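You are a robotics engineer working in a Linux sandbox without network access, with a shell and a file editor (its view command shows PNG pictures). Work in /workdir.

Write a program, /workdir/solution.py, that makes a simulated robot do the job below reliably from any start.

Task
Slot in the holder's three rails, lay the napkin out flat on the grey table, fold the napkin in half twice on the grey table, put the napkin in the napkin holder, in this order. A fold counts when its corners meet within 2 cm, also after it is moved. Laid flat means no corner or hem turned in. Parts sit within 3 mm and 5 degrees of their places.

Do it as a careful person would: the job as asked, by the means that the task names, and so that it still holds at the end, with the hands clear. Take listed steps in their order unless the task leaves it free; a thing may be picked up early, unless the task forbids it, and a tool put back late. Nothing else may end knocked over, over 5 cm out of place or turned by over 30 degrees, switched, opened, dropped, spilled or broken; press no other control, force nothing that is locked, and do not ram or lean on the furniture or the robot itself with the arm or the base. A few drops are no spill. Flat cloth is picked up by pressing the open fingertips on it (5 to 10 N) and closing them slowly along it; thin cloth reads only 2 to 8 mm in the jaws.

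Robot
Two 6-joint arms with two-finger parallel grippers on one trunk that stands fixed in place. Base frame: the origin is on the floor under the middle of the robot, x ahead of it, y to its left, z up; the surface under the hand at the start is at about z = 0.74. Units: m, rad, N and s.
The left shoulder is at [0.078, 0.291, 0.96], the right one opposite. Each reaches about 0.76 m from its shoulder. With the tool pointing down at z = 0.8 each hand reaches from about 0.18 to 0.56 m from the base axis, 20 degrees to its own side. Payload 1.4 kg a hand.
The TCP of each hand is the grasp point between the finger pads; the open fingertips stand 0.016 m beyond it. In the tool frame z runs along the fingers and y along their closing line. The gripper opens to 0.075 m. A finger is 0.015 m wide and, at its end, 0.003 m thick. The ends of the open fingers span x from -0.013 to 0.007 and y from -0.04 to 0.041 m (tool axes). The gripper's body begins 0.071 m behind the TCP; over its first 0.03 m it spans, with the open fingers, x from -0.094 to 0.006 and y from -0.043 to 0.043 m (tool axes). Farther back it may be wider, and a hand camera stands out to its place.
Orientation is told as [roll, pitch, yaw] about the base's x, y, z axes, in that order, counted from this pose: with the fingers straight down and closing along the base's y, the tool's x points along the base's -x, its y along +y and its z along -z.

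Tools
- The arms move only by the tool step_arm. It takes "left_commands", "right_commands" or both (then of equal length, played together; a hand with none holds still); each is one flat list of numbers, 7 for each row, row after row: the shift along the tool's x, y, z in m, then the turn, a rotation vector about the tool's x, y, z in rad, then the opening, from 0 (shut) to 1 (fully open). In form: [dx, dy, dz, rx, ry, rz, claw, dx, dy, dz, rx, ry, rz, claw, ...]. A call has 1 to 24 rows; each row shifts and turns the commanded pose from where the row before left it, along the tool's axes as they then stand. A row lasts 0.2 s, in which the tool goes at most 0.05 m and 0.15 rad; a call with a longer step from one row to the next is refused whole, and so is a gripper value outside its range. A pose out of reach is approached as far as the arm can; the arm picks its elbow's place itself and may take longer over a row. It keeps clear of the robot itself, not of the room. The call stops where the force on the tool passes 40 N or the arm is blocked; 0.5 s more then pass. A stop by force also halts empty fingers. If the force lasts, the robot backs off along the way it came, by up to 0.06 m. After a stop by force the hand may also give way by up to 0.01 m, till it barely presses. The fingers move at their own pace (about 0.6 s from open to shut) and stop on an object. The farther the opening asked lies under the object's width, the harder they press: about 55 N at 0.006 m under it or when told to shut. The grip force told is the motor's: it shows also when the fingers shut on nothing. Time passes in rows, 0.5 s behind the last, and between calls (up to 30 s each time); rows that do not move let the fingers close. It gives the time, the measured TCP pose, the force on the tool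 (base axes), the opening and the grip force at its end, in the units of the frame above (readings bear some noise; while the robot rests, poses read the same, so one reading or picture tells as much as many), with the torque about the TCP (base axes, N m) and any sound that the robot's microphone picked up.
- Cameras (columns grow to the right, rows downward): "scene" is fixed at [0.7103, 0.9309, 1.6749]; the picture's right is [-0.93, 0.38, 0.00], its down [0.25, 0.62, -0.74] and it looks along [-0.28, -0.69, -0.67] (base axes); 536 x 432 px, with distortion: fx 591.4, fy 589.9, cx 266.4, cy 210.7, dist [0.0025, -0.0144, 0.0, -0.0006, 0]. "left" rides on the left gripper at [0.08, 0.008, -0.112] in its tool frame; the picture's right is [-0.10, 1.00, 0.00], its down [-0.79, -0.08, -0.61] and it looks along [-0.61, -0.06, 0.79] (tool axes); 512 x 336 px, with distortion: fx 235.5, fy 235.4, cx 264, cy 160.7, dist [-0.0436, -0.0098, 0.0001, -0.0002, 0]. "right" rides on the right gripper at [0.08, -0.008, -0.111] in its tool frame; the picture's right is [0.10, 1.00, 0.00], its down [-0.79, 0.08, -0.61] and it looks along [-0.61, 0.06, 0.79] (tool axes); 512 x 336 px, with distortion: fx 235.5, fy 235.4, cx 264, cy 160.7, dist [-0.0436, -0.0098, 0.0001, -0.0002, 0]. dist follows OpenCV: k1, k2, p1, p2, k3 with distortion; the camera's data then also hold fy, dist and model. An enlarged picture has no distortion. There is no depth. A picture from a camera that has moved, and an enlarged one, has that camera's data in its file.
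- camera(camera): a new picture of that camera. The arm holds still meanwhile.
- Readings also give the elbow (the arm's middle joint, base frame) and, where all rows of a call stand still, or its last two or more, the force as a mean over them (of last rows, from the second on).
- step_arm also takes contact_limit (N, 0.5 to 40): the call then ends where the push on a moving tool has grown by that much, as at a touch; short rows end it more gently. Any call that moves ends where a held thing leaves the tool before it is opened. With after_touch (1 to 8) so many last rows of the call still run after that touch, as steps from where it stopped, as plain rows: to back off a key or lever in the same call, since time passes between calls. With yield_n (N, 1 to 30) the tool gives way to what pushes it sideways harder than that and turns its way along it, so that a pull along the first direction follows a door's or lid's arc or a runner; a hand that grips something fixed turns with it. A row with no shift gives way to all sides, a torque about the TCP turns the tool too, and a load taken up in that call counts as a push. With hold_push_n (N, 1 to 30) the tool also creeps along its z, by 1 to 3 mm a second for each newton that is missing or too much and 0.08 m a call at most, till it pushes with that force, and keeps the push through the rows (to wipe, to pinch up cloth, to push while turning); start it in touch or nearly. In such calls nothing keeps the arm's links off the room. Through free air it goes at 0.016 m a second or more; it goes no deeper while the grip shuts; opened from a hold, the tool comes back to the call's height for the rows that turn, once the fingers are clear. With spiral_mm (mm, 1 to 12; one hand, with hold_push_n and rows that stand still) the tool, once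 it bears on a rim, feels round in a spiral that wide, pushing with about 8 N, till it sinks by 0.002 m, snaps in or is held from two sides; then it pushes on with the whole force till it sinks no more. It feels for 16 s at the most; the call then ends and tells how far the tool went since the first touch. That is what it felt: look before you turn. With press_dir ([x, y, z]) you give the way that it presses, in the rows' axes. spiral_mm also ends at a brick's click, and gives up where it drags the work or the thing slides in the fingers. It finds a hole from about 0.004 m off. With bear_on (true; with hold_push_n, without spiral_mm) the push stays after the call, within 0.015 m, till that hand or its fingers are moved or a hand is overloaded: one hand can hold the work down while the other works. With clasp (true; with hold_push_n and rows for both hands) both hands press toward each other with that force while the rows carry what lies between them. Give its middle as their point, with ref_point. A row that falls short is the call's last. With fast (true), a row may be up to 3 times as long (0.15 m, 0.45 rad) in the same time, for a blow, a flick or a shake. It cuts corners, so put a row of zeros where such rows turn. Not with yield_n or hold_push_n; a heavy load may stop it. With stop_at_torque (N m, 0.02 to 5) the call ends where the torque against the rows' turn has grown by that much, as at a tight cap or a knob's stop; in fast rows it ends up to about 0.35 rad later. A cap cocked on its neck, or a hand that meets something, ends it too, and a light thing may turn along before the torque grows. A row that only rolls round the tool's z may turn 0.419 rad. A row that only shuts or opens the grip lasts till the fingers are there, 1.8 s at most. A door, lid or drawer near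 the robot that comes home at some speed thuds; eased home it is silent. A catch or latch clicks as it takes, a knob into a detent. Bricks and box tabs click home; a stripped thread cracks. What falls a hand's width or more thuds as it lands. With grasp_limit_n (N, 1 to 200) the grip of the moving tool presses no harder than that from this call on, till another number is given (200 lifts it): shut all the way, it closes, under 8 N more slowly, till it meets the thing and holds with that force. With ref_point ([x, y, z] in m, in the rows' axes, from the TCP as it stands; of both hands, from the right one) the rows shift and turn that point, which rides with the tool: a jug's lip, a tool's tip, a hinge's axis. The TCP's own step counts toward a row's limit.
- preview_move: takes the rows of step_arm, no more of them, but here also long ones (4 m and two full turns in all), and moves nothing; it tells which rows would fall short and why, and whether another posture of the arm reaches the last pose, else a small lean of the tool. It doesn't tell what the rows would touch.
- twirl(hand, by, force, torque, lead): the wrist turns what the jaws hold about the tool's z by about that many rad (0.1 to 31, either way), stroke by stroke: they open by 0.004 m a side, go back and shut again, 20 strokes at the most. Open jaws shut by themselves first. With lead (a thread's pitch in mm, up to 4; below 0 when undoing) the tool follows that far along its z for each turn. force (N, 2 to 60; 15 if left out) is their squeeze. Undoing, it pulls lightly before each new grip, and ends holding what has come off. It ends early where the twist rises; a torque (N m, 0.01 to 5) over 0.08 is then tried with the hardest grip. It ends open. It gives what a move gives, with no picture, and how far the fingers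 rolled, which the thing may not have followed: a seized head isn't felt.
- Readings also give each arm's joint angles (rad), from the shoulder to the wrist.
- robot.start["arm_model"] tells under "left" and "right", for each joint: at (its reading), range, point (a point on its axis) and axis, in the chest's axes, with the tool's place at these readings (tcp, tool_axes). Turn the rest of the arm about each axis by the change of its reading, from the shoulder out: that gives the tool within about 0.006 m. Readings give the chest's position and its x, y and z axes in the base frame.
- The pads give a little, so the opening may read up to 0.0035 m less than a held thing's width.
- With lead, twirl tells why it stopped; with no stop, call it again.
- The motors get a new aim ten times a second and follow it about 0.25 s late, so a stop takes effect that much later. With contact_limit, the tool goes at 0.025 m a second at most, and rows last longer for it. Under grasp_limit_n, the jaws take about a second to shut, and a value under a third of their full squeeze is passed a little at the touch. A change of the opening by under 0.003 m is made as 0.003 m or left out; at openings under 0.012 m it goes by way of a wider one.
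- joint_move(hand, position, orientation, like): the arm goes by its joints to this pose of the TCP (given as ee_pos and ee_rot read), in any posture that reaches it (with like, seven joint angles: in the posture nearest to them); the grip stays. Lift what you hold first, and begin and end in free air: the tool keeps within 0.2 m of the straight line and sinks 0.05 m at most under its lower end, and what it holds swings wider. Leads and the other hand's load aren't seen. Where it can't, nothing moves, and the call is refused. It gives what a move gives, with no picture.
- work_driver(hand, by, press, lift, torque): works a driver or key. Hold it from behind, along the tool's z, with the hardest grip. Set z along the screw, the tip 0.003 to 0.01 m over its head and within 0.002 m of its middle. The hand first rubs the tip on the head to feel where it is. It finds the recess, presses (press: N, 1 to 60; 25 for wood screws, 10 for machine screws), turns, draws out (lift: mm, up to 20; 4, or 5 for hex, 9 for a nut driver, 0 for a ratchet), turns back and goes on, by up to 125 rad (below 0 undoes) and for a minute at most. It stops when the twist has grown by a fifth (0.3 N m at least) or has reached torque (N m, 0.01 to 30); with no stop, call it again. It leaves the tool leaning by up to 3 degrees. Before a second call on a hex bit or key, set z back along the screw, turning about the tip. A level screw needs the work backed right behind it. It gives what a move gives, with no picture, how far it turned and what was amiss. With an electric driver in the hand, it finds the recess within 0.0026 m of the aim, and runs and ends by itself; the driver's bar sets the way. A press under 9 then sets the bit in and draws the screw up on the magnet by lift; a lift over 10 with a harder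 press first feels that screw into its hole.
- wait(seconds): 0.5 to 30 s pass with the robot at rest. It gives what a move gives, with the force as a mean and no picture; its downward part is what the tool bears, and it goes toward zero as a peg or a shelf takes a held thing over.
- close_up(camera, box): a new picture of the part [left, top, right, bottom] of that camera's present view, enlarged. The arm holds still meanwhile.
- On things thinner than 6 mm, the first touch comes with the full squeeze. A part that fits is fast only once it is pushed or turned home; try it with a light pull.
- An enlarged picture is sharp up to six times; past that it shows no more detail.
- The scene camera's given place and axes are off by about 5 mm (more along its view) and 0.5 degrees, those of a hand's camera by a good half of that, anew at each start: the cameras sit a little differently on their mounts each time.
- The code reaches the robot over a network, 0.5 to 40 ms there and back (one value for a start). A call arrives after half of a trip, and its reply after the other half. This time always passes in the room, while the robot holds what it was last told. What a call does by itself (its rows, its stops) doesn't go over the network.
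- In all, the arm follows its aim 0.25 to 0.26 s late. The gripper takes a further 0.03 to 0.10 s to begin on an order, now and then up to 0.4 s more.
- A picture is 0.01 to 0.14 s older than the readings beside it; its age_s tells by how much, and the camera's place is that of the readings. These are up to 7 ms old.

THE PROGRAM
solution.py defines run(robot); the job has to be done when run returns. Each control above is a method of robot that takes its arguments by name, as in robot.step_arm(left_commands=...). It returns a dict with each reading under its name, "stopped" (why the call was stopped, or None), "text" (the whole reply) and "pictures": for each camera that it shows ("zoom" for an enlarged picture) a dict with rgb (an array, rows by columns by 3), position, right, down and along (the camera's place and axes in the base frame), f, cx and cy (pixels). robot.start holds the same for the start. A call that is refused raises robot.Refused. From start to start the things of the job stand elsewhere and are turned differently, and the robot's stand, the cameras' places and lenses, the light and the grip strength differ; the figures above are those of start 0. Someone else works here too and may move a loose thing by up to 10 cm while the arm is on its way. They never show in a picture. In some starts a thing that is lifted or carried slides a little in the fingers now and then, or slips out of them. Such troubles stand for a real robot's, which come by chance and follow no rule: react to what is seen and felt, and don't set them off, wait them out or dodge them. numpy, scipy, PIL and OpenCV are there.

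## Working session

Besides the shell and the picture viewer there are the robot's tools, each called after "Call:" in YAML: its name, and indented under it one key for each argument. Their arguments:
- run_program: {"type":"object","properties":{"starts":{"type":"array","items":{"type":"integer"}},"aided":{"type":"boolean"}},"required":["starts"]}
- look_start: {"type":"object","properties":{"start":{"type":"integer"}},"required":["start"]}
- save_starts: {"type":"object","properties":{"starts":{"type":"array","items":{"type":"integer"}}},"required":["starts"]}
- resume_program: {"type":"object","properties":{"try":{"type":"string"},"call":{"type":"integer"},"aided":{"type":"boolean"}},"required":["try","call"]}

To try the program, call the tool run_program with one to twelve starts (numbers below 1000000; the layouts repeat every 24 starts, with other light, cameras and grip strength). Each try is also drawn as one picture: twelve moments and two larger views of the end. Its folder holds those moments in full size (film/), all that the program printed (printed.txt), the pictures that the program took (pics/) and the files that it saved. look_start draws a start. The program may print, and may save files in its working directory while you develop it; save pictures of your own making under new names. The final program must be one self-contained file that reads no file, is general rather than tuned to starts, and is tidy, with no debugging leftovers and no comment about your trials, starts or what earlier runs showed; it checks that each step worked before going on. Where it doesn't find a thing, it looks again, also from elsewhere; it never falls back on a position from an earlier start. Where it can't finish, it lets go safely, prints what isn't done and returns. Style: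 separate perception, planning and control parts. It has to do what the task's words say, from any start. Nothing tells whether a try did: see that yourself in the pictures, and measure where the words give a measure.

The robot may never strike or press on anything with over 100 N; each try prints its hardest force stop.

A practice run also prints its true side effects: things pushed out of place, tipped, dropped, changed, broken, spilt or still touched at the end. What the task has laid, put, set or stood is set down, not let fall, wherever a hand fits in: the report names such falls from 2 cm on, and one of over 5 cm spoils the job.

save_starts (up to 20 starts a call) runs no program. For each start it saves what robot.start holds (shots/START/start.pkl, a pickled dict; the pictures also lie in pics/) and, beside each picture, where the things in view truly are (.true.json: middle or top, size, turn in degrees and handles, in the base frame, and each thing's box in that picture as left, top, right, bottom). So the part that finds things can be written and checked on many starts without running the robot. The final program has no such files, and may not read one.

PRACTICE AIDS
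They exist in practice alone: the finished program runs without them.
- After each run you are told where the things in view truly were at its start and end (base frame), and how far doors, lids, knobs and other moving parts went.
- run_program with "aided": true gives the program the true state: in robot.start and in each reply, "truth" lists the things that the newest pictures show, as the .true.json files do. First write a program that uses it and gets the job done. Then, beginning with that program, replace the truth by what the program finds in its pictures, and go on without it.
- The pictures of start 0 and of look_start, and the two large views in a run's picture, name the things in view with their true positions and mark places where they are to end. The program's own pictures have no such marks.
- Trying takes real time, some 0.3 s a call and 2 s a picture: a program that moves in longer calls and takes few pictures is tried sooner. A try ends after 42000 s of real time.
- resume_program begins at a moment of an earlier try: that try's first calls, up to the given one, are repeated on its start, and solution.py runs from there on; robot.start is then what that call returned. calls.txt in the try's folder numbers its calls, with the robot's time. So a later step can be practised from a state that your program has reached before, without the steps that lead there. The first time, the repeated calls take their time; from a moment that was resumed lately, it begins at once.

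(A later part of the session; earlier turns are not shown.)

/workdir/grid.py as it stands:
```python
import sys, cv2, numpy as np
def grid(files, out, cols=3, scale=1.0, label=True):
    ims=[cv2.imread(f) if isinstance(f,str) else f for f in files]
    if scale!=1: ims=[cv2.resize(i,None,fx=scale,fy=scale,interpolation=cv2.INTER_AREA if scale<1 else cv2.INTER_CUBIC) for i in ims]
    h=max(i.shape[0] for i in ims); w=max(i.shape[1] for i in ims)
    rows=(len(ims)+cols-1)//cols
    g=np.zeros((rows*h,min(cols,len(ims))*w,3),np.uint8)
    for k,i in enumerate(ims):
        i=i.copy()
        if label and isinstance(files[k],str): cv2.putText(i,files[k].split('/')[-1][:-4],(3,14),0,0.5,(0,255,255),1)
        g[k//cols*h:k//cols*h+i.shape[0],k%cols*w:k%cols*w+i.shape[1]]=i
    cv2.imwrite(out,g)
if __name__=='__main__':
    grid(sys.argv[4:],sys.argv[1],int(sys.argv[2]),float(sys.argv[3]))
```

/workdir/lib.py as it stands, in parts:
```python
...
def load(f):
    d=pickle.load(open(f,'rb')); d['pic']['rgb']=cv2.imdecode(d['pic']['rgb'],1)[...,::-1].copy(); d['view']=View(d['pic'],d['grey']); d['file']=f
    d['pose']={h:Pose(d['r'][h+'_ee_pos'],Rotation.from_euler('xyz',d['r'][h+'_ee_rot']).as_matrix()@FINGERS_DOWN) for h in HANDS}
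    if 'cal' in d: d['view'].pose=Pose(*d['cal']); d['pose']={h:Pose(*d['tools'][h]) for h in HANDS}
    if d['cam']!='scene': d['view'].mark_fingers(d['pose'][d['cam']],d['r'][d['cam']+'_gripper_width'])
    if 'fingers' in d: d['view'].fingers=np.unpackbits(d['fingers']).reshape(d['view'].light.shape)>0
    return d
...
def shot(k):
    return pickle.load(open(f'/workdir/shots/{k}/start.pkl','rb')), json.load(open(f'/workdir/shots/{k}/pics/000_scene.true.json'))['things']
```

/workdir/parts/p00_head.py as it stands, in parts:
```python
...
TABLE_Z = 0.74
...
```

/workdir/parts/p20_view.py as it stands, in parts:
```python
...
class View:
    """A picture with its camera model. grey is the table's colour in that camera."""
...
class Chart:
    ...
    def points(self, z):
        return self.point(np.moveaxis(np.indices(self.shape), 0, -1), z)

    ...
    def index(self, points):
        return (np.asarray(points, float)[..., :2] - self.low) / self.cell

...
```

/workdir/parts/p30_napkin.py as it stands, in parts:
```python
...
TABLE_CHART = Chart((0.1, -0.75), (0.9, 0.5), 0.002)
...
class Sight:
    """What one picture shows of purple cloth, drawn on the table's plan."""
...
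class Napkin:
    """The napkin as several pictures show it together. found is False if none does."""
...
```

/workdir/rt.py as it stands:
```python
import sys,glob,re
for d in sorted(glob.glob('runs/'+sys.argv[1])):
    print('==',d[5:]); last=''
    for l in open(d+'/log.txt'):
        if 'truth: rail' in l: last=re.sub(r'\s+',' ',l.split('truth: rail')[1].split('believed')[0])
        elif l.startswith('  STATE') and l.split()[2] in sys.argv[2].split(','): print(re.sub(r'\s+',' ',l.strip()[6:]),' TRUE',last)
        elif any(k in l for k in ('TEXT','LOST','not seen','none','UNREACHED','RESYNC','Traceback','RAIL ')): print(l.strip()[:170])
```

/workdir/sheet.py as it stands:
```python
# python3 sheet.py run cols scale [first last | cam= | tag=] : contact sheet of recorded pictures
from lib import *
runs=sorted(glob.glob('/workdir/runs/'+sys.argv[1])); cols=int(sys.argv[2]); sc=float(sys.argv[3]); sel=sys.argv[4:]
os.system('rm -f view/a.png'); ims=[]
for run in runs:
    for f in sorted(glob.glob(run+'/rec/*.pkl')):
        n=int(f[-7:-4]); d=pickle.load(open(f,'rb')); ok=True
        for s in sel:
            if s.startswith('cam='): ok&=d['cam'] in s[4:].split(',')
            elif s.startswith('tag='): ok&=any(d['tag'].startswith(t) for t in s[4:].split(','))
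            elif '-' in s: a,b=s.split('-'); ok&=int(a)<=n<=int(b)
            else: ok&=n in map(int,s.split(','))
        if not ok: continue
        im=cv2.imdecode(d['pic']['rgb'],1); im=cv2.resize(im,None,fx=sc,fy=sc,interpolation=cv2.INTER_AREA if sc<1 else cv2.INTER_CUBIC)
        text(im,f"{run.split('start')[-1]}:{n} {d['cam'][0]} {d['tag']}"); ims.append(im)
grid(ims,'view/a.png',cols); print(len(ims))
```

View /workdir/view/a.png

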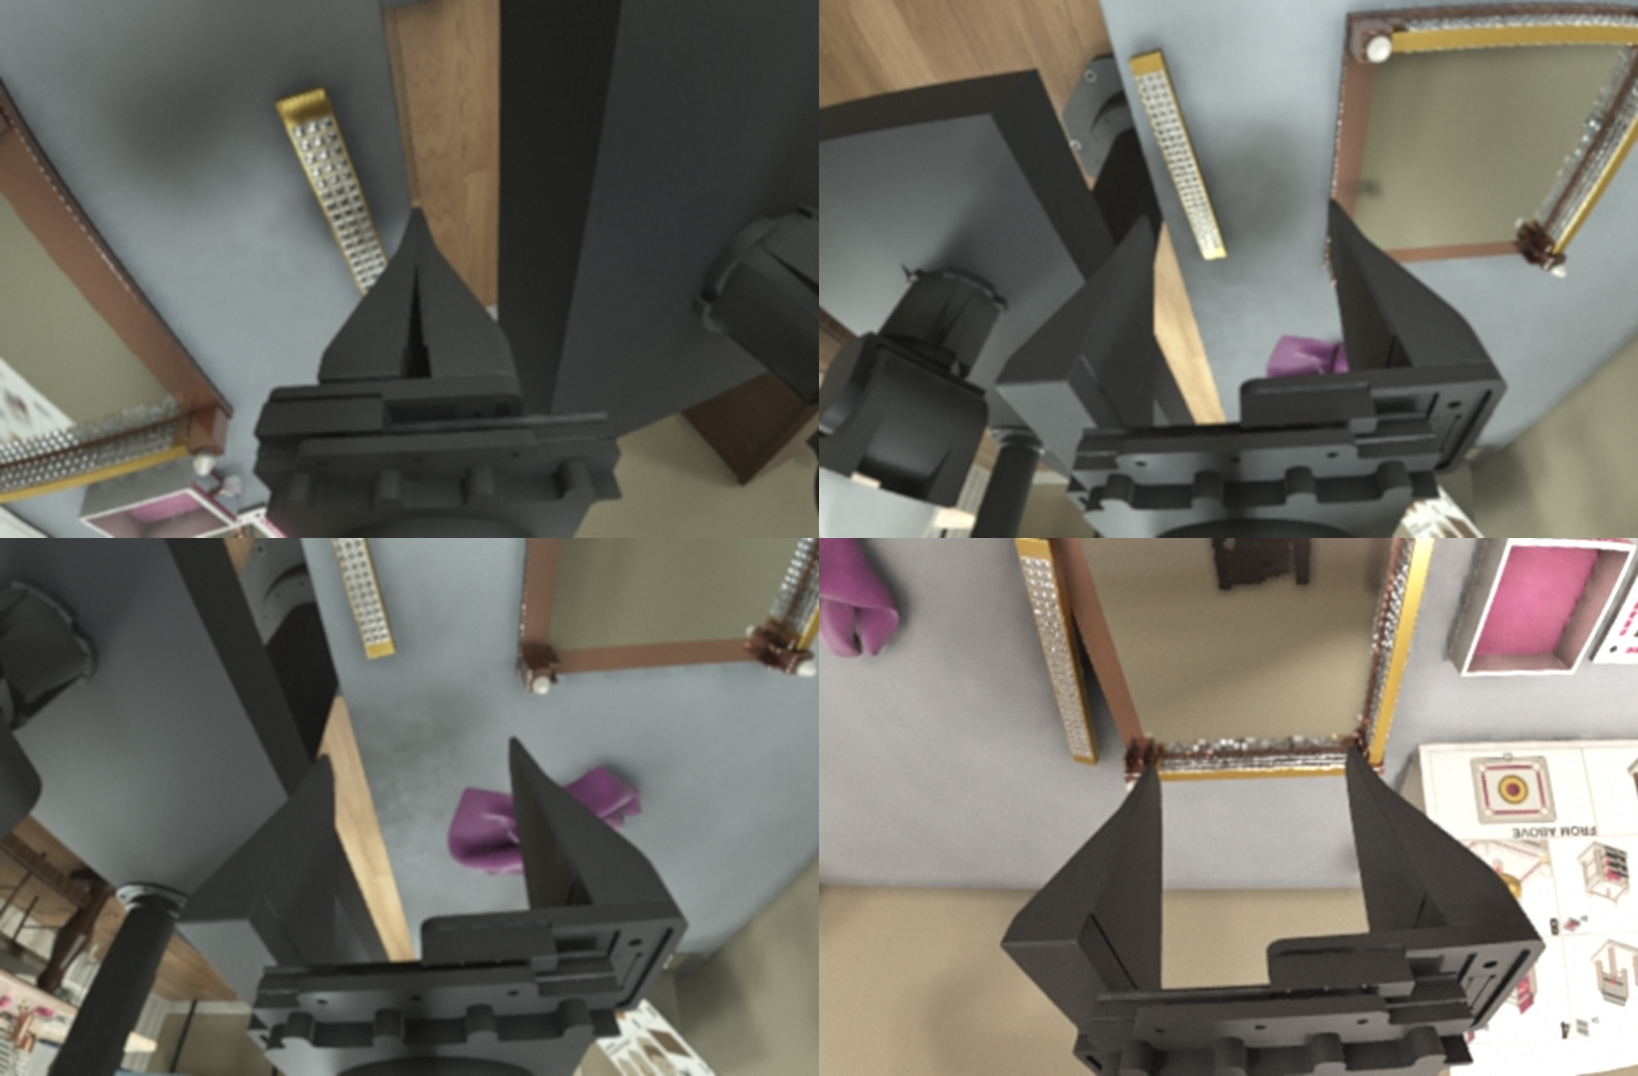

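```bash
cd /workdir && grep -v 'cal chi' runs/023_start34/log.txt | sed -n '/CHECKPOINT/,$p' | sed -e 's/real=[0-9]* //' -e 's/lag=\[[^]]*\]//' -e 's/  */ /g' | cut -c1-150 | awk 'NR>44' | head -120
```

```text
 truth: rail [116. 1. 39.] yaw -90.0 tilt 10 [0.766, 0.792] believed [116.6 0.8 37.7] 90.1 holder [0.44 0.155] 0
 STATE far level [ 0.8 -1.6 17.7] [-10.7 -0.4 0.1] [-7.6, 1.8, 2.9] 0.0109
 t=66.5 l n=5 tip=[542.8 223. 773.3] miss=[-1.2 -0.1 -1.6] rot=[ 0.9 0.4 -0.6] F=[7.2, -0.9, 3.2] w=0.0109 gf=57.3 
 pic 21 left wedged
 holder far agree 47 [-0.3 -5. -3.1 2.3 -7.8 9.4]
 truth: rail [114. 1. 37.] yaw -89.0 tilt 12 [0.763, 0.792] believed [115. -0. 35.4] 90.8 holder [0.44 0.155] 0
 STATE far wedged [-0. -0. 15.4] [-11.6 0.3 0.9] [7.2, -0.9, 3.2] 0.0109
 t=69.6 l n=12 tip=[544.7 223.7 755.7] miss=[ 0.4 -0.5 2.4] rot=[0.1 0.1 0. ] F=[-3.4, -1.3, 6.6] w=0.0109 gf=57.1 
 pic 22 left down
 holder far agree 29 [ 0.3 -2.7 1.2 -7. 0.2 3.7]
 truth: rail [114. 0. 23.] yaw -90.0 tilt 1 [0.748, 0.777] believed [115.8 -1.6 15.2] 90.5 holder [0.44 0.155] 0
 STATE far down [-1.6 -0.8 -4.8] [-0.6 0. 0.5] [-3.4, -1.3, 6.6] 0.0109
 t=71.5 l n=4 tip=[542.8 224.4 748.5] miss=[ 2.3 -0.9 7.3] rot=[ 0.3 -0.6 0.3] F=[0.8, -0.4, 2.6] w=0.018 gf=0.0 
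 pic 23 left open
 holder far agree 42 [ 1.3 -4.3 -4.4 4. -10.3 12.6]
 truth: rail [114. -1. 20.] yaw -90.0 tilt 0 [0.748, 0.772] believed [112.2 -0.1 12.5] 89.7 holder [0.44 0.155] 0
 STATE far open [-0.1 2.8 -7.5] [ 0.6 0.9 -0.3] [0.8, -0.4, 2.6] 0.018
 t=73.3 l n=6 tip=[542.5 225.5 820.2] miss=[ 1.9 -1.5 5.6] rot=[ 0.3 -0.7 0.2] F=[0.1, 0.1, -3.3] w=0.018 gf=0.0 
 pic 24 left clear
 holder far agree 120 [ 4.1 -3.1 -3.8 4.8 -6.9 9.4]
 truth: rail [114. -1. 20.] yaw -90.0 tilt 0 [0.748, 0.772] believed [109.6 0.5 83.9] 89.9 holder [0.44 0.155] 0
 STATE far clear [ 0.5 5.4 63.9] [ 0.5 0.9 -0.1] [0.1, 0.1, -3.3] 0.018
 t=76.4 l n=12 tip=[222. 274. 959.2] miss=[ 3.2 -1.7 -3.6] rot=[0.1 0.2 0.5] F=[1.8, 1.1, 2.6] w=0.074 gf=0.1 
 pic 25 left rails
RAILS [([0.229, 0.161], -86), ([0.191, 0.123], -83), ([0.567, 0.157], -88)]
 t=80.7 l n=14 tip=[567. 223.8 831.4] miss=[-1.9 -4. 0. ] rot=[ 0.2 -0.1 0.2] F=[-5.3, 1.2, 0.3] w=0.029 gf=0.1 
 pic 26 left aim
 aim [-3.9 0.9 2.2] 1.5
 t=82.2 l n=4 tip=[555. 224.4 767.1] miss=[ 4.5 -3.7 9.4] rot=[-0.4 -1. -0.2] F=[4.6, -1.0, 0.5] w=0.029 gf=0.0 
 t=83.1 l n=1 tip=[553.3 224.9 770.1] miss=[ 6.2 -4.3 6.4] rot=[-0.5 -1.3 -0.6] F=[-0.1, -0.8, -2.9] w=0.029 gf=0.0 
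 t=83.9 l n=1 tip=[560.8 219.1 778. ] miss=[-1.4 1.6 -1.5] rot=[0.1 0.2 0. ] F=[3.9, -0.8, -2.3] w=0.029 gf=0.1 
 t=84.6 l n=1 tip=[560.5 220.6 776.9] miss=[-1.1 0. -0.4] rot=[0.2 0.2 0.5] F=[10.8, -2.7, -1.3] w=0.029 gf=0.0 
 pic 27 left aim
 aim [-7.9 -3.2 2.4] -0.2
 t=85.9 l n=3 tip=[557.5 219.5 771.1] miss=[ -5.7 -2. -19.6] rot=[-0.2 1.7 -0. ] F=[8.4, -1.6, 4.5] w=0.029 gf=0.4 
 t=86.6 l n=1 tip=[558. 219.4 771.3] miss=[ -6.1 -1.9 -19.8] rot=[-0.2 1.8 -0.3] F=[0.7, 0.9, 8.0] w=0.029 gf=0.5 
 t=87.4 l n=1 tip=[558.1 219.6 769.8] miss=[ -6.3 -2.1 -18.4] rot=[-0.6 1.7 -0.3] F=[-8.9, 3.5, 12.2] w=0.0291 gf=1.0 
 t=88.2 l n=1 tip=[557.4 218.4 767.6] miss=[ -5.6 -0.9 -16.1] rot=[-0.6 1.4 0.1] F=[-1.6, 0.3, 16.8] w=0.0291 gf=0.8 
 t=89.1 l n=2 tip=[551.7 218.3 768.5] miss=[ 0.1 -0.8 -17. ] rot=[-0.8 0.3 0.4] F=[-5.6, 2.0, 15.0] w=0.0 gf=43.1 
 t=90.7 l n=5 tip=[547.7 212.5 790.1] miss=[ 4.2 5. 23.4] rot=[ 1.4 -1.3 0.7] F=[-1.0, 0.4, -1.9] w=0.0 gf=43.9 
 pic 28 left held
 LOST 0.0
 t=94.8 l n=17 tip=[226.9 272.6 938.6] miss=[-1.7 -0.3 17. ] rot=[ 1.7 -1.1 0.9] F=[2.7, -1.1, 2.4] w=0.0733 gf=0.1 
 pic 29 left rails
RAILS [([0.229, 0.162], -86), ([0.191, 0.125], -82), ([0.566, 0.16], -88)]
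 t=99.0 l n=14 tip=[561.5 223.7 804.5] miss=[ 2.4 -0.8 27.2] rot=[ 1.5 -1.7 0.8] F=[-10.3, 2.6, -0.1] w=0.0283 gf=0.1 
 pic 30 left aim
 aim [-6.8 -5. 2.7] 1.3
 t=100.5 l n=4 tip=[551.1 214.7 748.8] miss=[ 4.6 3.1 27.9] rot=[ 1.3 -1.7 -0.2] F=[2.6, 0.1, 0.6] w=0.0283 gf=0.0 
 t=101.2 l n=1 tip=[555.2 216.9 765.5] miss=[ 0.5 0.9 11.2] rot=[ 0.4 0.1 -0.1] F=[11.7, -3.1, -1.6] w=0.0283 gf=0.0 
 t=102.1 l n=1 tip=[553.2 220.1 776.7] miss=[ 2.5 -2.3 -0. ] rot=[-0.5 -0.2 0.3] F=[-0.4, 0.4, -2.3] w=0.0283 gf=0.1 
 t=103.1 l n=1 tip=[558.6 218.1 779.1] miss=[-2.9 -0.2 -2.4] rot=[0.2 0.3 0.3] F=[-8.2, 2.5, -0.2] w=0.0283 gf=0.0 
 pic 31 left aim
 aim [-4.4 -0.5 3.1] -0.4
 t=104.3 l n=3 tip=[553.4 216.3 748.2] miss=[-1.7 1. 3.5] rot=[ 0.4 0.1 -0.1] F=[0.3, 0.4, 2.6] w=0.0283 gf=0.1 
 t=105.0 l n=1 tip=[550.6 217.2 747.8] miss=[1.1 0.2 3.9] rot=[ 0.2 -0.5 -0.1] F=[7.3, -0.4, 0.0] w=0.0283 gf=0.0 
 t=105.8 l n=1 tip=[550. 216.6 748.3] miss=[1.7 0.7 3.4] rot=[ 0.2 -0.4 -0. ] F=[7.8, -2.8, -1.9] w=0.0283 gf=0.1 
 t=106.5 l n=1 tip=[553.6 217.2 751.5] miss=[-1.9 0.1 0.2] rot=[-0.1 0.3 -0. ] F=[-2.2, 0.7, -1.9] w=0.0283 gf=0.1 
 t=107.5 l n=2 tip=[550.1 217. 752. ] miss=[ 1.6 0.3 -0.3] rot=[-0.2 -0.5 -0. ] F=[2.3, -0.1, -0.5] w=0.0111 gf=56.9 
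 t=109.0 l n=5 tip=[548.6 218.2 802.3] miss=[ 3.1 -0.9 11.4] rot=[-0.4 -1. -0.1] F=[1.0, 0.2, -2.9] w=0.0111 gf=57.4 
 pic 32 left held
 hold [-5.7 0.1 -0.1] [-0. -0. 0.] w 0.0111
 t=112.7 l n=15 tip=[368.4 271.3 815.6] miss=[ 3.9 -4. 5.4] rot=[-0.2 -1. 0. ] F=[5.1, 1.3, -1.8] w=0.0111 gf=57.1 
 pic 33 left over
 hold [-5.1 -0.1 -0. ] [-0. 0. -0.] w 0.0111
 holder left agree 117 [ 3.2 3.9 -2.1 2.2 0.7 5.1]
 truth: rail [ -9. 113. 87.] yaw 0.0 tilt 12 [0.806, 0.849] believed [ -5.6 110.1 81.8] 179.9 holder [0.441 0.155] 0
 t=114.0 l n=3 tip=[371.3 274. 794.9] miss=[ 4. -2.9 6.2] rot=[ 0.1 -1.1 -0.2] F=[0.1, -0.2, 1.4] w=0.0111 gf=57.0 
 t=114.7 l n=1 tip=[370.3 271.5 795.8] miss=[ 5.1 -0.5 5.3] rot=[ 0.2 -1.3 0. ] F=[-0.5, 1.2, -3.5] w=0.0111 gf=56.7 
 t=115.5 l n=1 tip=[373.9 271.2 800.7] miss=[ 1.4 -0.1 0.5] rot=[ 0.1 -0.4 -0.2] F=[0.6, 0.5, -2.9] w=0.0111 gf=57.3 
 t=116.2 l n=1 tip=[375.5 270.2 800.4] miss=[-0.2 0.9 0.7] rot=[-0. 0. 0.2] F=[0.9, 0.2, -2.9] w=0.0111 gf=57.4 
 pic 34 left over
 hold [-5.7 -0.1 -0. ] [-0. 0. -0.] w 0.0111
 holder left agree 118 [ 3.7 2.7 -1.4 -0.2 0.5 6.8]
 truth: rail [ -1. 112. 74.] yaw -1.0 tilt 13 [0.79, 0.837] believed [ 1.4 109.6 67.7] 179.6 holder [0.441 0.155] 0
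 t=117.1 l n=1 tip=[378.1 270.7 799.8] miss=[-1.9 -0.7 -0.2] rot=[-0.3 0.6 0.5] F=[-3.6, -0.2, -0.2] w=0.0111 gf=56.6 
 t=117.8 l n=1 tip=[373.8 270.8 793.2] miss=[ 2.5 -0.7 6.4] rot=[-0.2 -1. 0.3] F=[-4.0, -0.4, 0.6] w=0.0111 gf=57.1 
 t=118.5 l n=1 tip=[371.7 269.9 793.9] miss=[4.5 0.1 5.7] rot=[-0. -1.5 0.1] F=[5.0, 1.1, -1.7] w=0.0111 gf=56.8 
 t=119.3 l n=1 tip=[371.8 270.6 797.3] miss=[ 4.5 -0.6 2.3] rot=[ 0.2 -0.8 -0.1] F=[3.8, 0.6, -2.5] w=0.0111 gf=57.1 
 t=120.8 l n=5 tip=[371.5 269.3 786.6] miss=[-0.3 0.5 -5. ] rot=[0. 0.1 0. ] F=[4.7, 0.9, 5.1] w=0.0111 gf=56.9 
 pic 35 left post
 holder left agree 110 [ 1.6 3.9 -3.2 3.3 4.3 4.6]
 truth: rail [ -4. 111. 61.] yaw 0.0 tilt 13 [0.778, 0.824] believed [ -1.9 108. 55.1] -179.9 holder [0.44 0.155] 0
 STATE left post [ 1.9 7. 35.1] [11.7 6. -0.5] [4.7, 0.9, 5.1] 0.0111
 t=122.7 l n=6 tip=[370.9 269.1 778.9] miss=[ 1.9 0.7 -4.2] rot=[ 0.3 -1.2 -0.2] F=[-1.2, 0.1, 9.0] w=0.0111 gf=56.7 
 pic 36 left level
 holder left agree 98 [ 0.9 5.4 -4.2 12.6 1.8 4.1]
 truth: rail [ -3. 111. 48.] yaw 0.0 tilt 12 [0.772, 0.804] believed [ -1.5 107.1 40.1] -179.7 holder [0.44 0.155] 0
 STATE left level [ 1.5 7.9 20.1] [12.3 -1.5 0.5] [-1.2, 0.1, 9.0] 0.0111
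 t=124.3 l n=5 tip=[371.7 271.5 777.2] miss=[ 2.9 6.9 -4.9] rot=[ 2.3 -1.9 -1.4] F=[-3.1, -3.7, 8.6] w=0.0111 gf=57.0 
 pic 37 left wedged
 holder left agree 103 [ 2.3 6.5 -6.7 15.3 1.1 6.8]
 truth: rail [ -3. 113. 45.] yaw 1.0 tilt 15 [0.766, 0.804] believed [ -1.5 109.6 39.4] -178.7 holder [0.44 0.155] 0
 STATE left wedged [ 1.5 5.4 19.4] [14.5 -2.7 1.7] [-3.1, -3.7, 8.6] 0.0111
 t=127.2 l n=11 tip=[372.3 269.1 770.6] miss=[ 2.2 5.9 -12.1] rot=[ 1.3 -1.5 -1.6] F=[3.1, -0.8, 19.8] w=0.0112 gf=57.2 
 pic 38 left down
 holder left agree 94 [ 1.4 4.1 -4.9 13. -6.1 2.7]
 truth: rail [ -3. 112. 35.] yaw 2.0 tilt 9 [0.748, 0.802] believed [ -0.4 109.4 32.4] -178.2 holder [0.44 0.155] 0
 STATE left down [ 0.4 5.6 12.4] [ 1.9 -2. 1.8] [3.1, -0.8, 19.8] 0.0112
 t=129.1 l n=4 tip=[366.5 269.5 757.5] miss=[ 6. -0.8 13. ] rot=[-0.1 -1.7 -0.2] F=[0.5, 1.1, -0.6] w=0.0181 gf=0.2 
 pic 39 left open
 holder left agree 85 [ 0.8 2.7 -2.2 10.3 -3.5 2.5]
 truth: rail [ -3. 111. 35.] yaw 2.0 tilt 8 [0.748, 0.802] believed [ -6. 111.4 15.3] -178.0 holder [0.44 0.155] 0
 STATE left open [ 6. 3.6 -4.7] [ 1.5 -3.5 2. ] [0.5, 1.1, -0.6] 0.0181
 t=130.8 l n=5 tip=[373.9 272.9 836.4] miss=[ 0.4 -2.6 4.1] rot=[-0.1 -0.9 -0.6] F=[-0.3, -0.5, -2.8] w=0.0181 gf=0.0 
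 pic 40 left clear
 holder left agree 115 [ 0.5 4.8 -1.4 1. -5.4 3.6]
 truth: rail [ -3. 111. 35.] yaw 2.0 tilt 8 [0.748, 0.802] believed [ 2.2 112.4 95.3] -177.7 holder [0.44 0.155] 0
 STATE left clear [-2.2 2.6 75.3] [ 1.1 -2.8 2.3] [-0.3, -0.5, -2.8] 0.0181
 t=134.4 l n=15 tip=[225.1 272.7 955.8] miss=[ 0.1 -0.4 -0.2] rot=[ 0.5 -0.3 -0.1] F=[2.9, -0.8, 2.7] w=0.075 gf=0.1 
 pic 41 left rails
RAILS [([0.229, 0.161], -86), ([0.186, 0.123], -86)]
 t=137.2 l n=6 tip=[221.5 226.9 828.8] miss=[ 3.3 -2.6 3.4] rot=[-0.3 -1.9 0.1] F=[0.9, 1.6, 0.3] w=0.0281 gf=0.1 
 pic 42 left aim
 aim [-3.5 -3.5 0.4] -0.3
 t=138.6 l n=4 tip=[216.4 222.3 773.3] miss=[ 5.1 -1.5 3.9] rot=[-0.4 -1.5 -0.3] F=[1.1, 2.1, 3.0] w=0.0281 gf=0.1 
 t=139.5 l n=1 tip=[220.9 221.1 776.1] miss=[ 0.6 -0.4 1.1] rot=[ 0.2 -0.1 0.2] F=[3.1, -2.7, -1.4] w=0.0281 gf=0.1 
 pic 43 left aim
 aim [-1.4 -0.4 0.8] 0.4
 t=140.7 l n=3 tip=[215. 223.5 748.1] miss=[ 4.6 -3.2 4.1] rot=[-0.7 -1.1 -0.1] F=[0.6, 0.9, 3.1] w=0.0281 gf=0.0 
```

```bash
cd /workdir && python3 sheet.py '02[23]_start[34][04]' 3 1.05 tag=open && python3 rt.py '02[23]_*' open | cut -c1-150
```

```text
12
== 022_start24
RESYNC left [ 1.  4. -4.  2. -4.  8.] 38.6
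TEXT heard: thud
== 022_start30
RESYNC left [ -0.   3. -10.   6.   3.   3.] 37.1
== 022_start34
RESYNC left [-1. -4.  0. -2.  2.  5.] 37.6
TEXT heard: thud
TEXT heard: thud
== 022_start45
RESYNC left [ 2. -3. -8.  2. -0.  7.] 36.2
== 023_start24
far open [-0.4 4.7 10.1] [-18.5 -0.2 0.3] [10.3, -0.4, -1.7] 0.018  TRUE  [114. -1. 20.] yaw -90.0 tilt 0 [0.748, 0.772] 
left open [ 3.6 0.2 -8.5] [ 0.1 -0.9 0.5] [-3.7, -1.0, 0.1] 0.018  TRUE  [ -1. 115. 20.] yaw -180.0 tilt 0 [0.748, 0.772] 
right open [-4.4 0. -2.4] [0.1 0.2 0.1] [2.6, -1.3, -0.2] 0.018  TRUE  [ 1. -115. 20.] yaw 180.0 tilt 0 [0.748, 0.772] 
== 023_start27
far open [-0.7 1. 15.4] [-12.2 -0.4 1.3] [8.3, 1.8, -1.3] 0.0189  TRUE  [115. 1. 20.] yaw -90.0 tilt 0 [0.748, 0.772] 
left open [ 1.1 0.9 -8.4] [ 0.4 -0.8 -0.2] [-1.3, -0.2, 0.8] 0.0189  TRUE  [ -1. 115. 20.] yaw 0.0 tilt 0 [0.748, 0.772] 
TEXT stopped in row 5 (left hand): the held thing left the tool; the commanded pose is now the measured one
LOST 0.0
== 023_start30
far open [-2.3 2.9 10.2] [-13.5 -0. 0.8] [9.6, -2.5, -1.7] 0.018  TRUE  [115. 0. 20.] yaw -90.0 tilt 1 [0.748, 0.772] 
left open [ 4.1 -1.2 -9.2] [-0.1 -1.7 0.4] [0.1, 0.0, 0.7] 0.018  TRUE  [ 0. 115. 20.] yaw 0.0 tilt 0 [0.748, 0.772] 
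right open [-3.4 -0.4 0.8] [-0.5 1.3 -0.1] [6.6, -5.2, -1.1] 0.018  TRUE  [ 0. -115. 20.] yaw 180.0 tilt 0 [0.748, 0.772] 
== 023_start31
far open [ 1.2 1. -4.6] [1.7 2.6 0.7] [-5.2, 0.3, 0.2] 0.0181  TRUE  [115. -1. 20.] yaw -90.0 tilt 0 [0.748, 0.772] 
aim: none
aim: none
== 023_start34
far open [-0.1 2.8 -7.5] [ 0.6 0.9 -0.3] [0.8, -0.4, 2.6] 0.018  TRUE  [114. -1. 20.] yaw -90.0 tilt 0 [0.748, 0.772] 
LOST 0.0
left open [ 6. 3.6 -4.7] [ 1.5 -3.5 2. ] [0.5, 1.1, -0.6] 0.0181  TRUE  [ -3. 111. 35.] yaw 2.0 tilt 8 [0.748, 0.802] 
right open [ 3.4 -4. -13.8] [-1.1 -1.3 0.5] [-0.6, 0.7, 1.1] 0.018  TRUE  [ 0. -115. 20.] yaw 0.0 tilt 0 [0.748, 0.772] 
== 023_start45
far open [-2.2 4.6 9.5] [-23.1 -1. -0.5] [6.0, -0.8, -1.2] 0.0182  TRUE  [115. 1. 20.] yaw 90.0 tilt 0 [0.748, 0.772] 
left open [ 2.1 -0.2 -13.6] [-0.4 -0.7 0.4] [0.0, 1.9, -0.4] 0.0182  TRUE  [ 1. 115. 20.] yaw 0.0 tilt 0 [0.748, 0.772] 
right open [ 0.1 17.4 23.3] [-20.2 17.6 -4.7] [-4.4, 2.9, 0.8] 0.0184  TRUE  [ 12. -138. 20.] yaw 166.0 tilt 42 [0.747, 0.773] 
```

View /workdir/view/a.png

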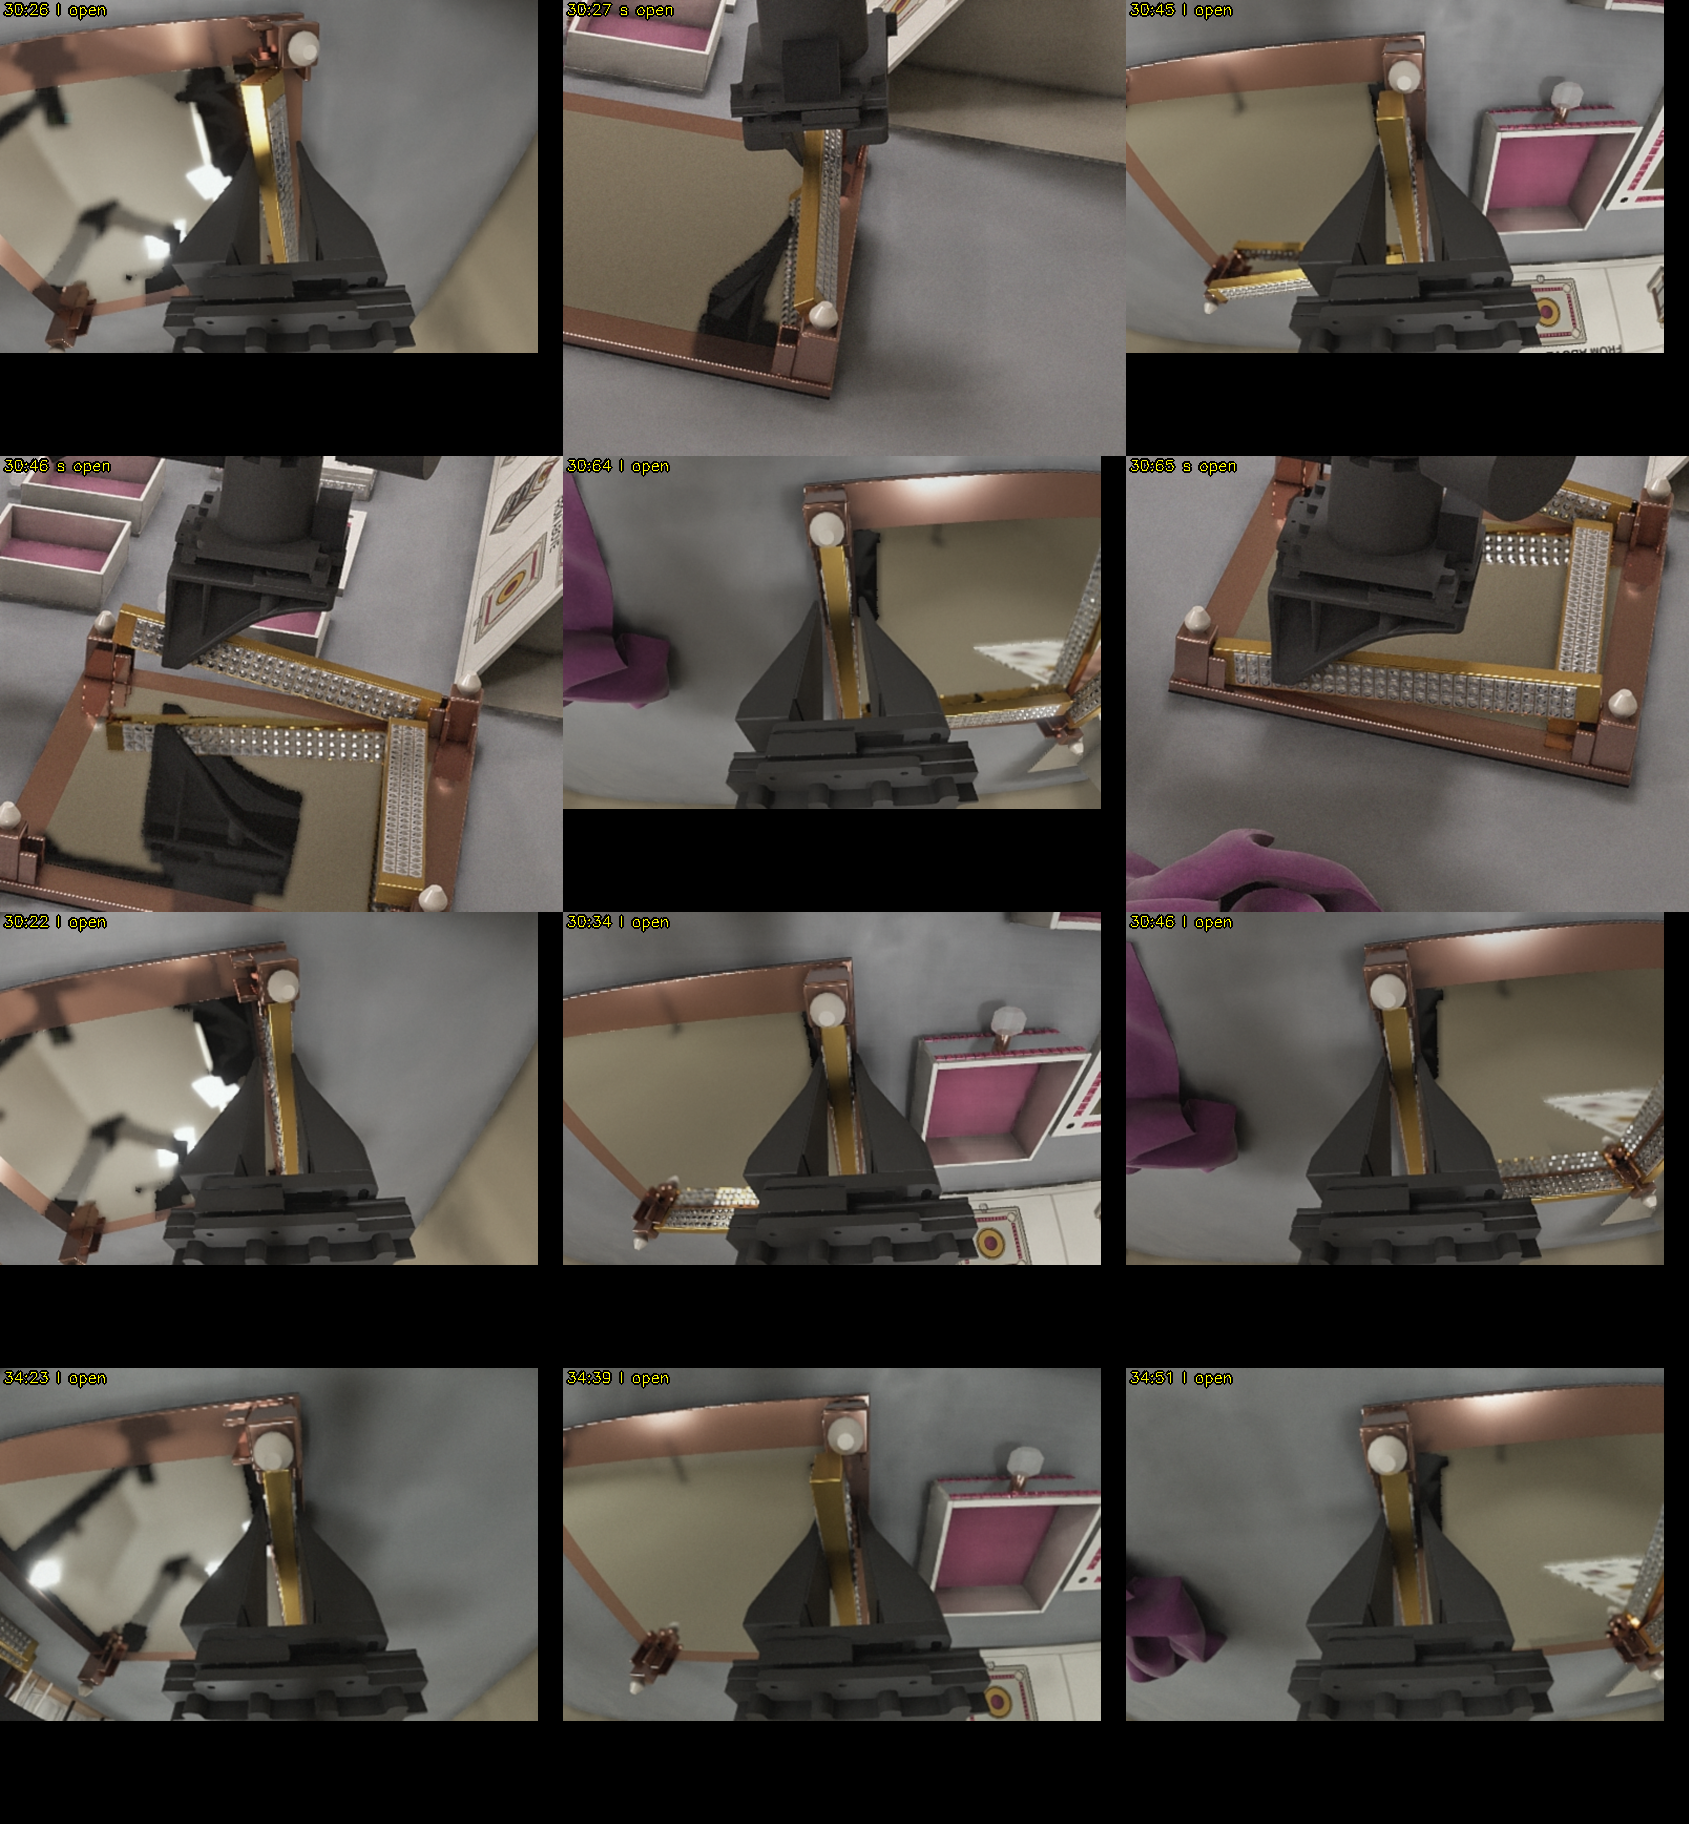

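```bash
cd /workdir && python3 - <<'E'
from lib import *
for k in range(24):
    T={}
    for c in ('scene','left','right'):
        for t in json.load(open(f'shots/{k}/pics/000_{c}.true.json'))['things']:
            T[(t['name'],tuple(np.round(t.get('centre',t.get('top',[0,0,0])),3)))]=t
    H=[t for t in T.values() if t['name']=='napkin holder']; R=[t for t in T.values() if 'rail' in t['name']]; N=[t for t in T.values() if t['name']=='napkin']
    if k==0: print(N[0])
    h=np.array(H[0]['centre']) if H and 'centre' in H[0] else None
    s,_=shot(k); v=View(s['pictures']['scene']); S=[Sight(View(s['pictures'][c])) for c in ('scene','left','right')]
    n=Napkin(S,TABLE_CHART.points(TABLE_Z)[...,1]>h[1]+.1) if h is not None else None
    print(k,h[:2] if h is not None else None,[(round(t['centre'][0]-h[0],3),round(t['centre'][1]-h[1],3)) for t in R] if h is not None else '', ((n.points.min(0)-h)[:2].round(2),(n.points.max(0)-h)[:2].round(2)) if n and n.found else '')
E
```

```text
{'name': 'napkin', 'centre': [0.458, -0.136, 0.755], 'corners': [[0.316, -0.134, 0.741], [0.438, -0.277, 0.743], [0.54, -0.25, 0.748], [0.502, -0.035, 0.764]], 'top_z': 0.79, 'own_corners': [[0.472, -0.083, 0.741], [0.554, -0.101, 0.756], [0.523, -0.224, 0.741], [0.333, -0.131, 0.741]], 'lies_open': 0.37, 'box': [112, 77, 258, 200]}
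0 None  
1 None  
2 None  
3 None  
4 None  
5 None  
6 None  
7 None  
8 None  
9 None  
10 None  
11 None  
12 None  
13 None  
14 None  
15 None  
16 None  
17 None  
18 None  
19 None  
20 None  
21 None  
22 None  
23 None  
```

```bash
cd /workdir && python3 - <<'E'
from lib import *
HH="0(.54,.255) 1(.54,.305) 2(.54,.205) 3(.49,.305) 4(.54,.205) 5(.54,.205) 6(.49,.105) 7(.44,.205) 8(.49,.155) 9(.54,.205) 10(.44,.155) 11(.54,.255) 12(.54,.255) 13(.49,.155) 14(.49,.305) 15(.54,.155) 16(.49,.205) 17(.49,.255) 18(.54,.205) 19(.49,.205) 20(.54,.205) 21(.54,.155) 22(.49,.205) 23(.49,.155)"
H=[np.array(eval(w[w.index('('):])) for w in HH.split()]
for k in range(24):
    T={}
    for c in ('scene','left','right'):
        for t in json.load(open(f'shots/{k}/pics/000_{c}.true.json'))['things']:
            T[(t['name'],tuple(np.round(t.get('centre',t.get('top',[0,0,0])),3)))]=t
    R=[t for t in T.values() if 'rail' in t['name']]; N=[t for t in T.values() if t['name']=='napkin']; h=H[k]
    c=np.array(N[0]['corners'])[:,:2]-h if N else np.zeros((1,2))
    print(k,h,sorted([tuple((np.array(t['centre'][:2])-h).round(3).tolist()) for t in R]),c.min(0).round(2),c.max(0).round(2))
E
```

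```text
0 [0.54  0.255] [(-0.254, 0.026), (-0.202, -0.003), (-0.168, 0.002)] [-0.22 -0.53] [ 0.   -0.29]
1 [0.54  0.305] [(-0.253, -0.075), (-0.204, 0.056), (-0.156, 0.036)] [-0.24 -0.49] [-0.02 -0.3 ]
2 [0.54  0.205] [(-0.247, 0.058), (-0.2, 0.02), (-0.161, 0.023)] [-0.18 -0.49] [-0.   -0.26]
3 [0.49  0.305] [(-0.283, 0.017), (-0.235, -0.043), (-0.193, 0.04)] [-0.19 -0.49] [ 0.04 -0.27]
4 [0.54  0.205] [(-0.24, -0.041), (-0.202, -0.017), (-0.159, -0.029)] [-0.24 -0.53] [-0.03 -0.34]
5 [0.54  0.205] [(-0.265, 0.018), (-0.207, -0.065), (-0.151, -0.001)] [-0.14 -0.56] [ 0.08 -0.33]
6 [0.49  0.105] [(-0.261, 0.086), (-0.204, 0.028), (-0.151, -0.084)] [-0.17 -0.47] [ 0.03 -0.25]
7 [0.44  0.205] [(-0.237, -0.039), (-0.204, -0.017), (-0.166, -0.045)] [-0.22 -0.48] [ 0.02 -0.24]
8 [0.49  0.155] [(-0.262, -0.001), (-0.223, -0.076), (-0.184, -0.148)] [-0.16 -0.49] [ 0.02 -0.24]
9 [0.54  0.205] [(-0.254, -0.067), (-0.201, -0.001), (-0.161, 0.002)] [-0.24 -0.55] [-0.04 -0.35]
10 [0.44  0.155] [(-0.249, -0.034), (-0.209, 0.002), (-0.169, -0.108)] [-0.15 -0.52] [ 0.09 -0.29]
11 [0.54  0.255] [(-0.254, 0.017), (-0.203, 0.056), (-0.16, 0.04)] [-0.21 -0.49] [ 0.   -0.28]
12 [0.54  0.255] [(-0.284, -0.033), (-0.245, -0.038), (-0.189, -0.039)] [-0.2  -0.55] [-0.01 -0.36]
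13 [0.49  0.155] [(-0.25, 0.022), (-0.21, -0.003), (-0.162, -0.021)] [-0.12 -0.54] [ 0.09 -0.33]
14 [0.49  0.305] [(-0.243, 0.031), (-0.204, -0.001), (-0.161, 0.028)] [-0.12 -0.48] [ 0.1  -0.25]
15 [0.54  0.155] [(-0.246, 0.058), (-0.203, -0.01), (-0.148, 0.088)] [-0.19 -0.5 ] [ 0.01 -0.26]
16 [0.49  0.205] [(-0.257, 0.005), (-0.202, 0.018), (-0.165, -0.028)] [-0.18 -0.49] [ 0.04 -0.27]
17 [0.49  0.255] [(-0.281, -0.066), (-0.249, 0.0), (-0.163, 0.051)] [-0.25 -0.57] [-0.03 -0.34]
18 [0.54  0.205] [(-0.276, -0.058), (-0.213, 0.035), (-0.159, 0.009)] [-0.21 -0.51] [ 0.02 -0.24]
19 [0.49  0.205] [(-0.272, 0.016), (-0.227, -0.022), (-0.156, -0.006)] [-0.16 -0.47] [ 0.05 -0.25]
20 [0.54  0.205] [(-0.256, 0.013), (-0.205, 0.005), (-0.161, 0.018)] [-0.19 -0.53] [ 0.05 -0.31]
21 [0.54  0.155] [(-0.238, -0.071), (-0.207, 0.0), (-0.162, -0.052)] [-0.26 -0.51] [-0.03 -0.26]
22 [0.49  0.205] [(-0.258, 0.053), (-0.211, -0.004), (-0.164, -0.045)] [-0.13 -0.49] [ 0.06 -0.29]
23 [0.49  0.155] [(-0.241, 0.022), (-0.202, 0.02), (-0.165, -0.01)] [-0.18 -0.5 ] [ 0.03 -0.32]
```

```bash
cd /workdir && cat t6.py | head -30; python3 sheet.py '02[23]_*' 4 0.8 tag=end cam=left
```

```text
from lib import *
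os.system('rm -f view/a.png'); ims=[]
for f in sorted(glob.glob('runs/'+sys.argv[1]+'/rec/*.pkl')):
    d=pickle.load(open(f,'rb'))
    if not d['tag'].startswith(sys.argv[2]) or d['cam']!='left': continue
    d=load(f); v=d['view']; t=time.time(); R=spot_rails(v,np.array([.35,.2,0])); im=big(v,1); T=[x for x in d['truth'] or [] if 'rail' in x['name']]; out=[]
    for r in R:
        p,ag,ends=fit_rail(v,r,np.r_[.02,.01,.003,.01,.01,.05]); fo,er=DEBUG['rail']; dots(im,fo[abs(er)<1.2],(0,255,0),1,.6); dots(im,fo[abs(er)>=1.2],(0,0,255),1,.6)
        if T:
            x=min(T,key=lambda x:norm((np.array(x['centre'])-p.p)*[3,1,1])); out.append(f"s{r.score:.2f} a{ag:.2f} e{ends} {((p.p-x['centre'])*1000).round().astype(int)} {wrap(np.degrees(p.yaw)-x['yaw'],180):.1f}")
    print(f[5:],f'{time.time()-t:.1f}s',' | '.join(out)); ims.append(im[:220])
grid(ims,'view/a.png',3)
10
```

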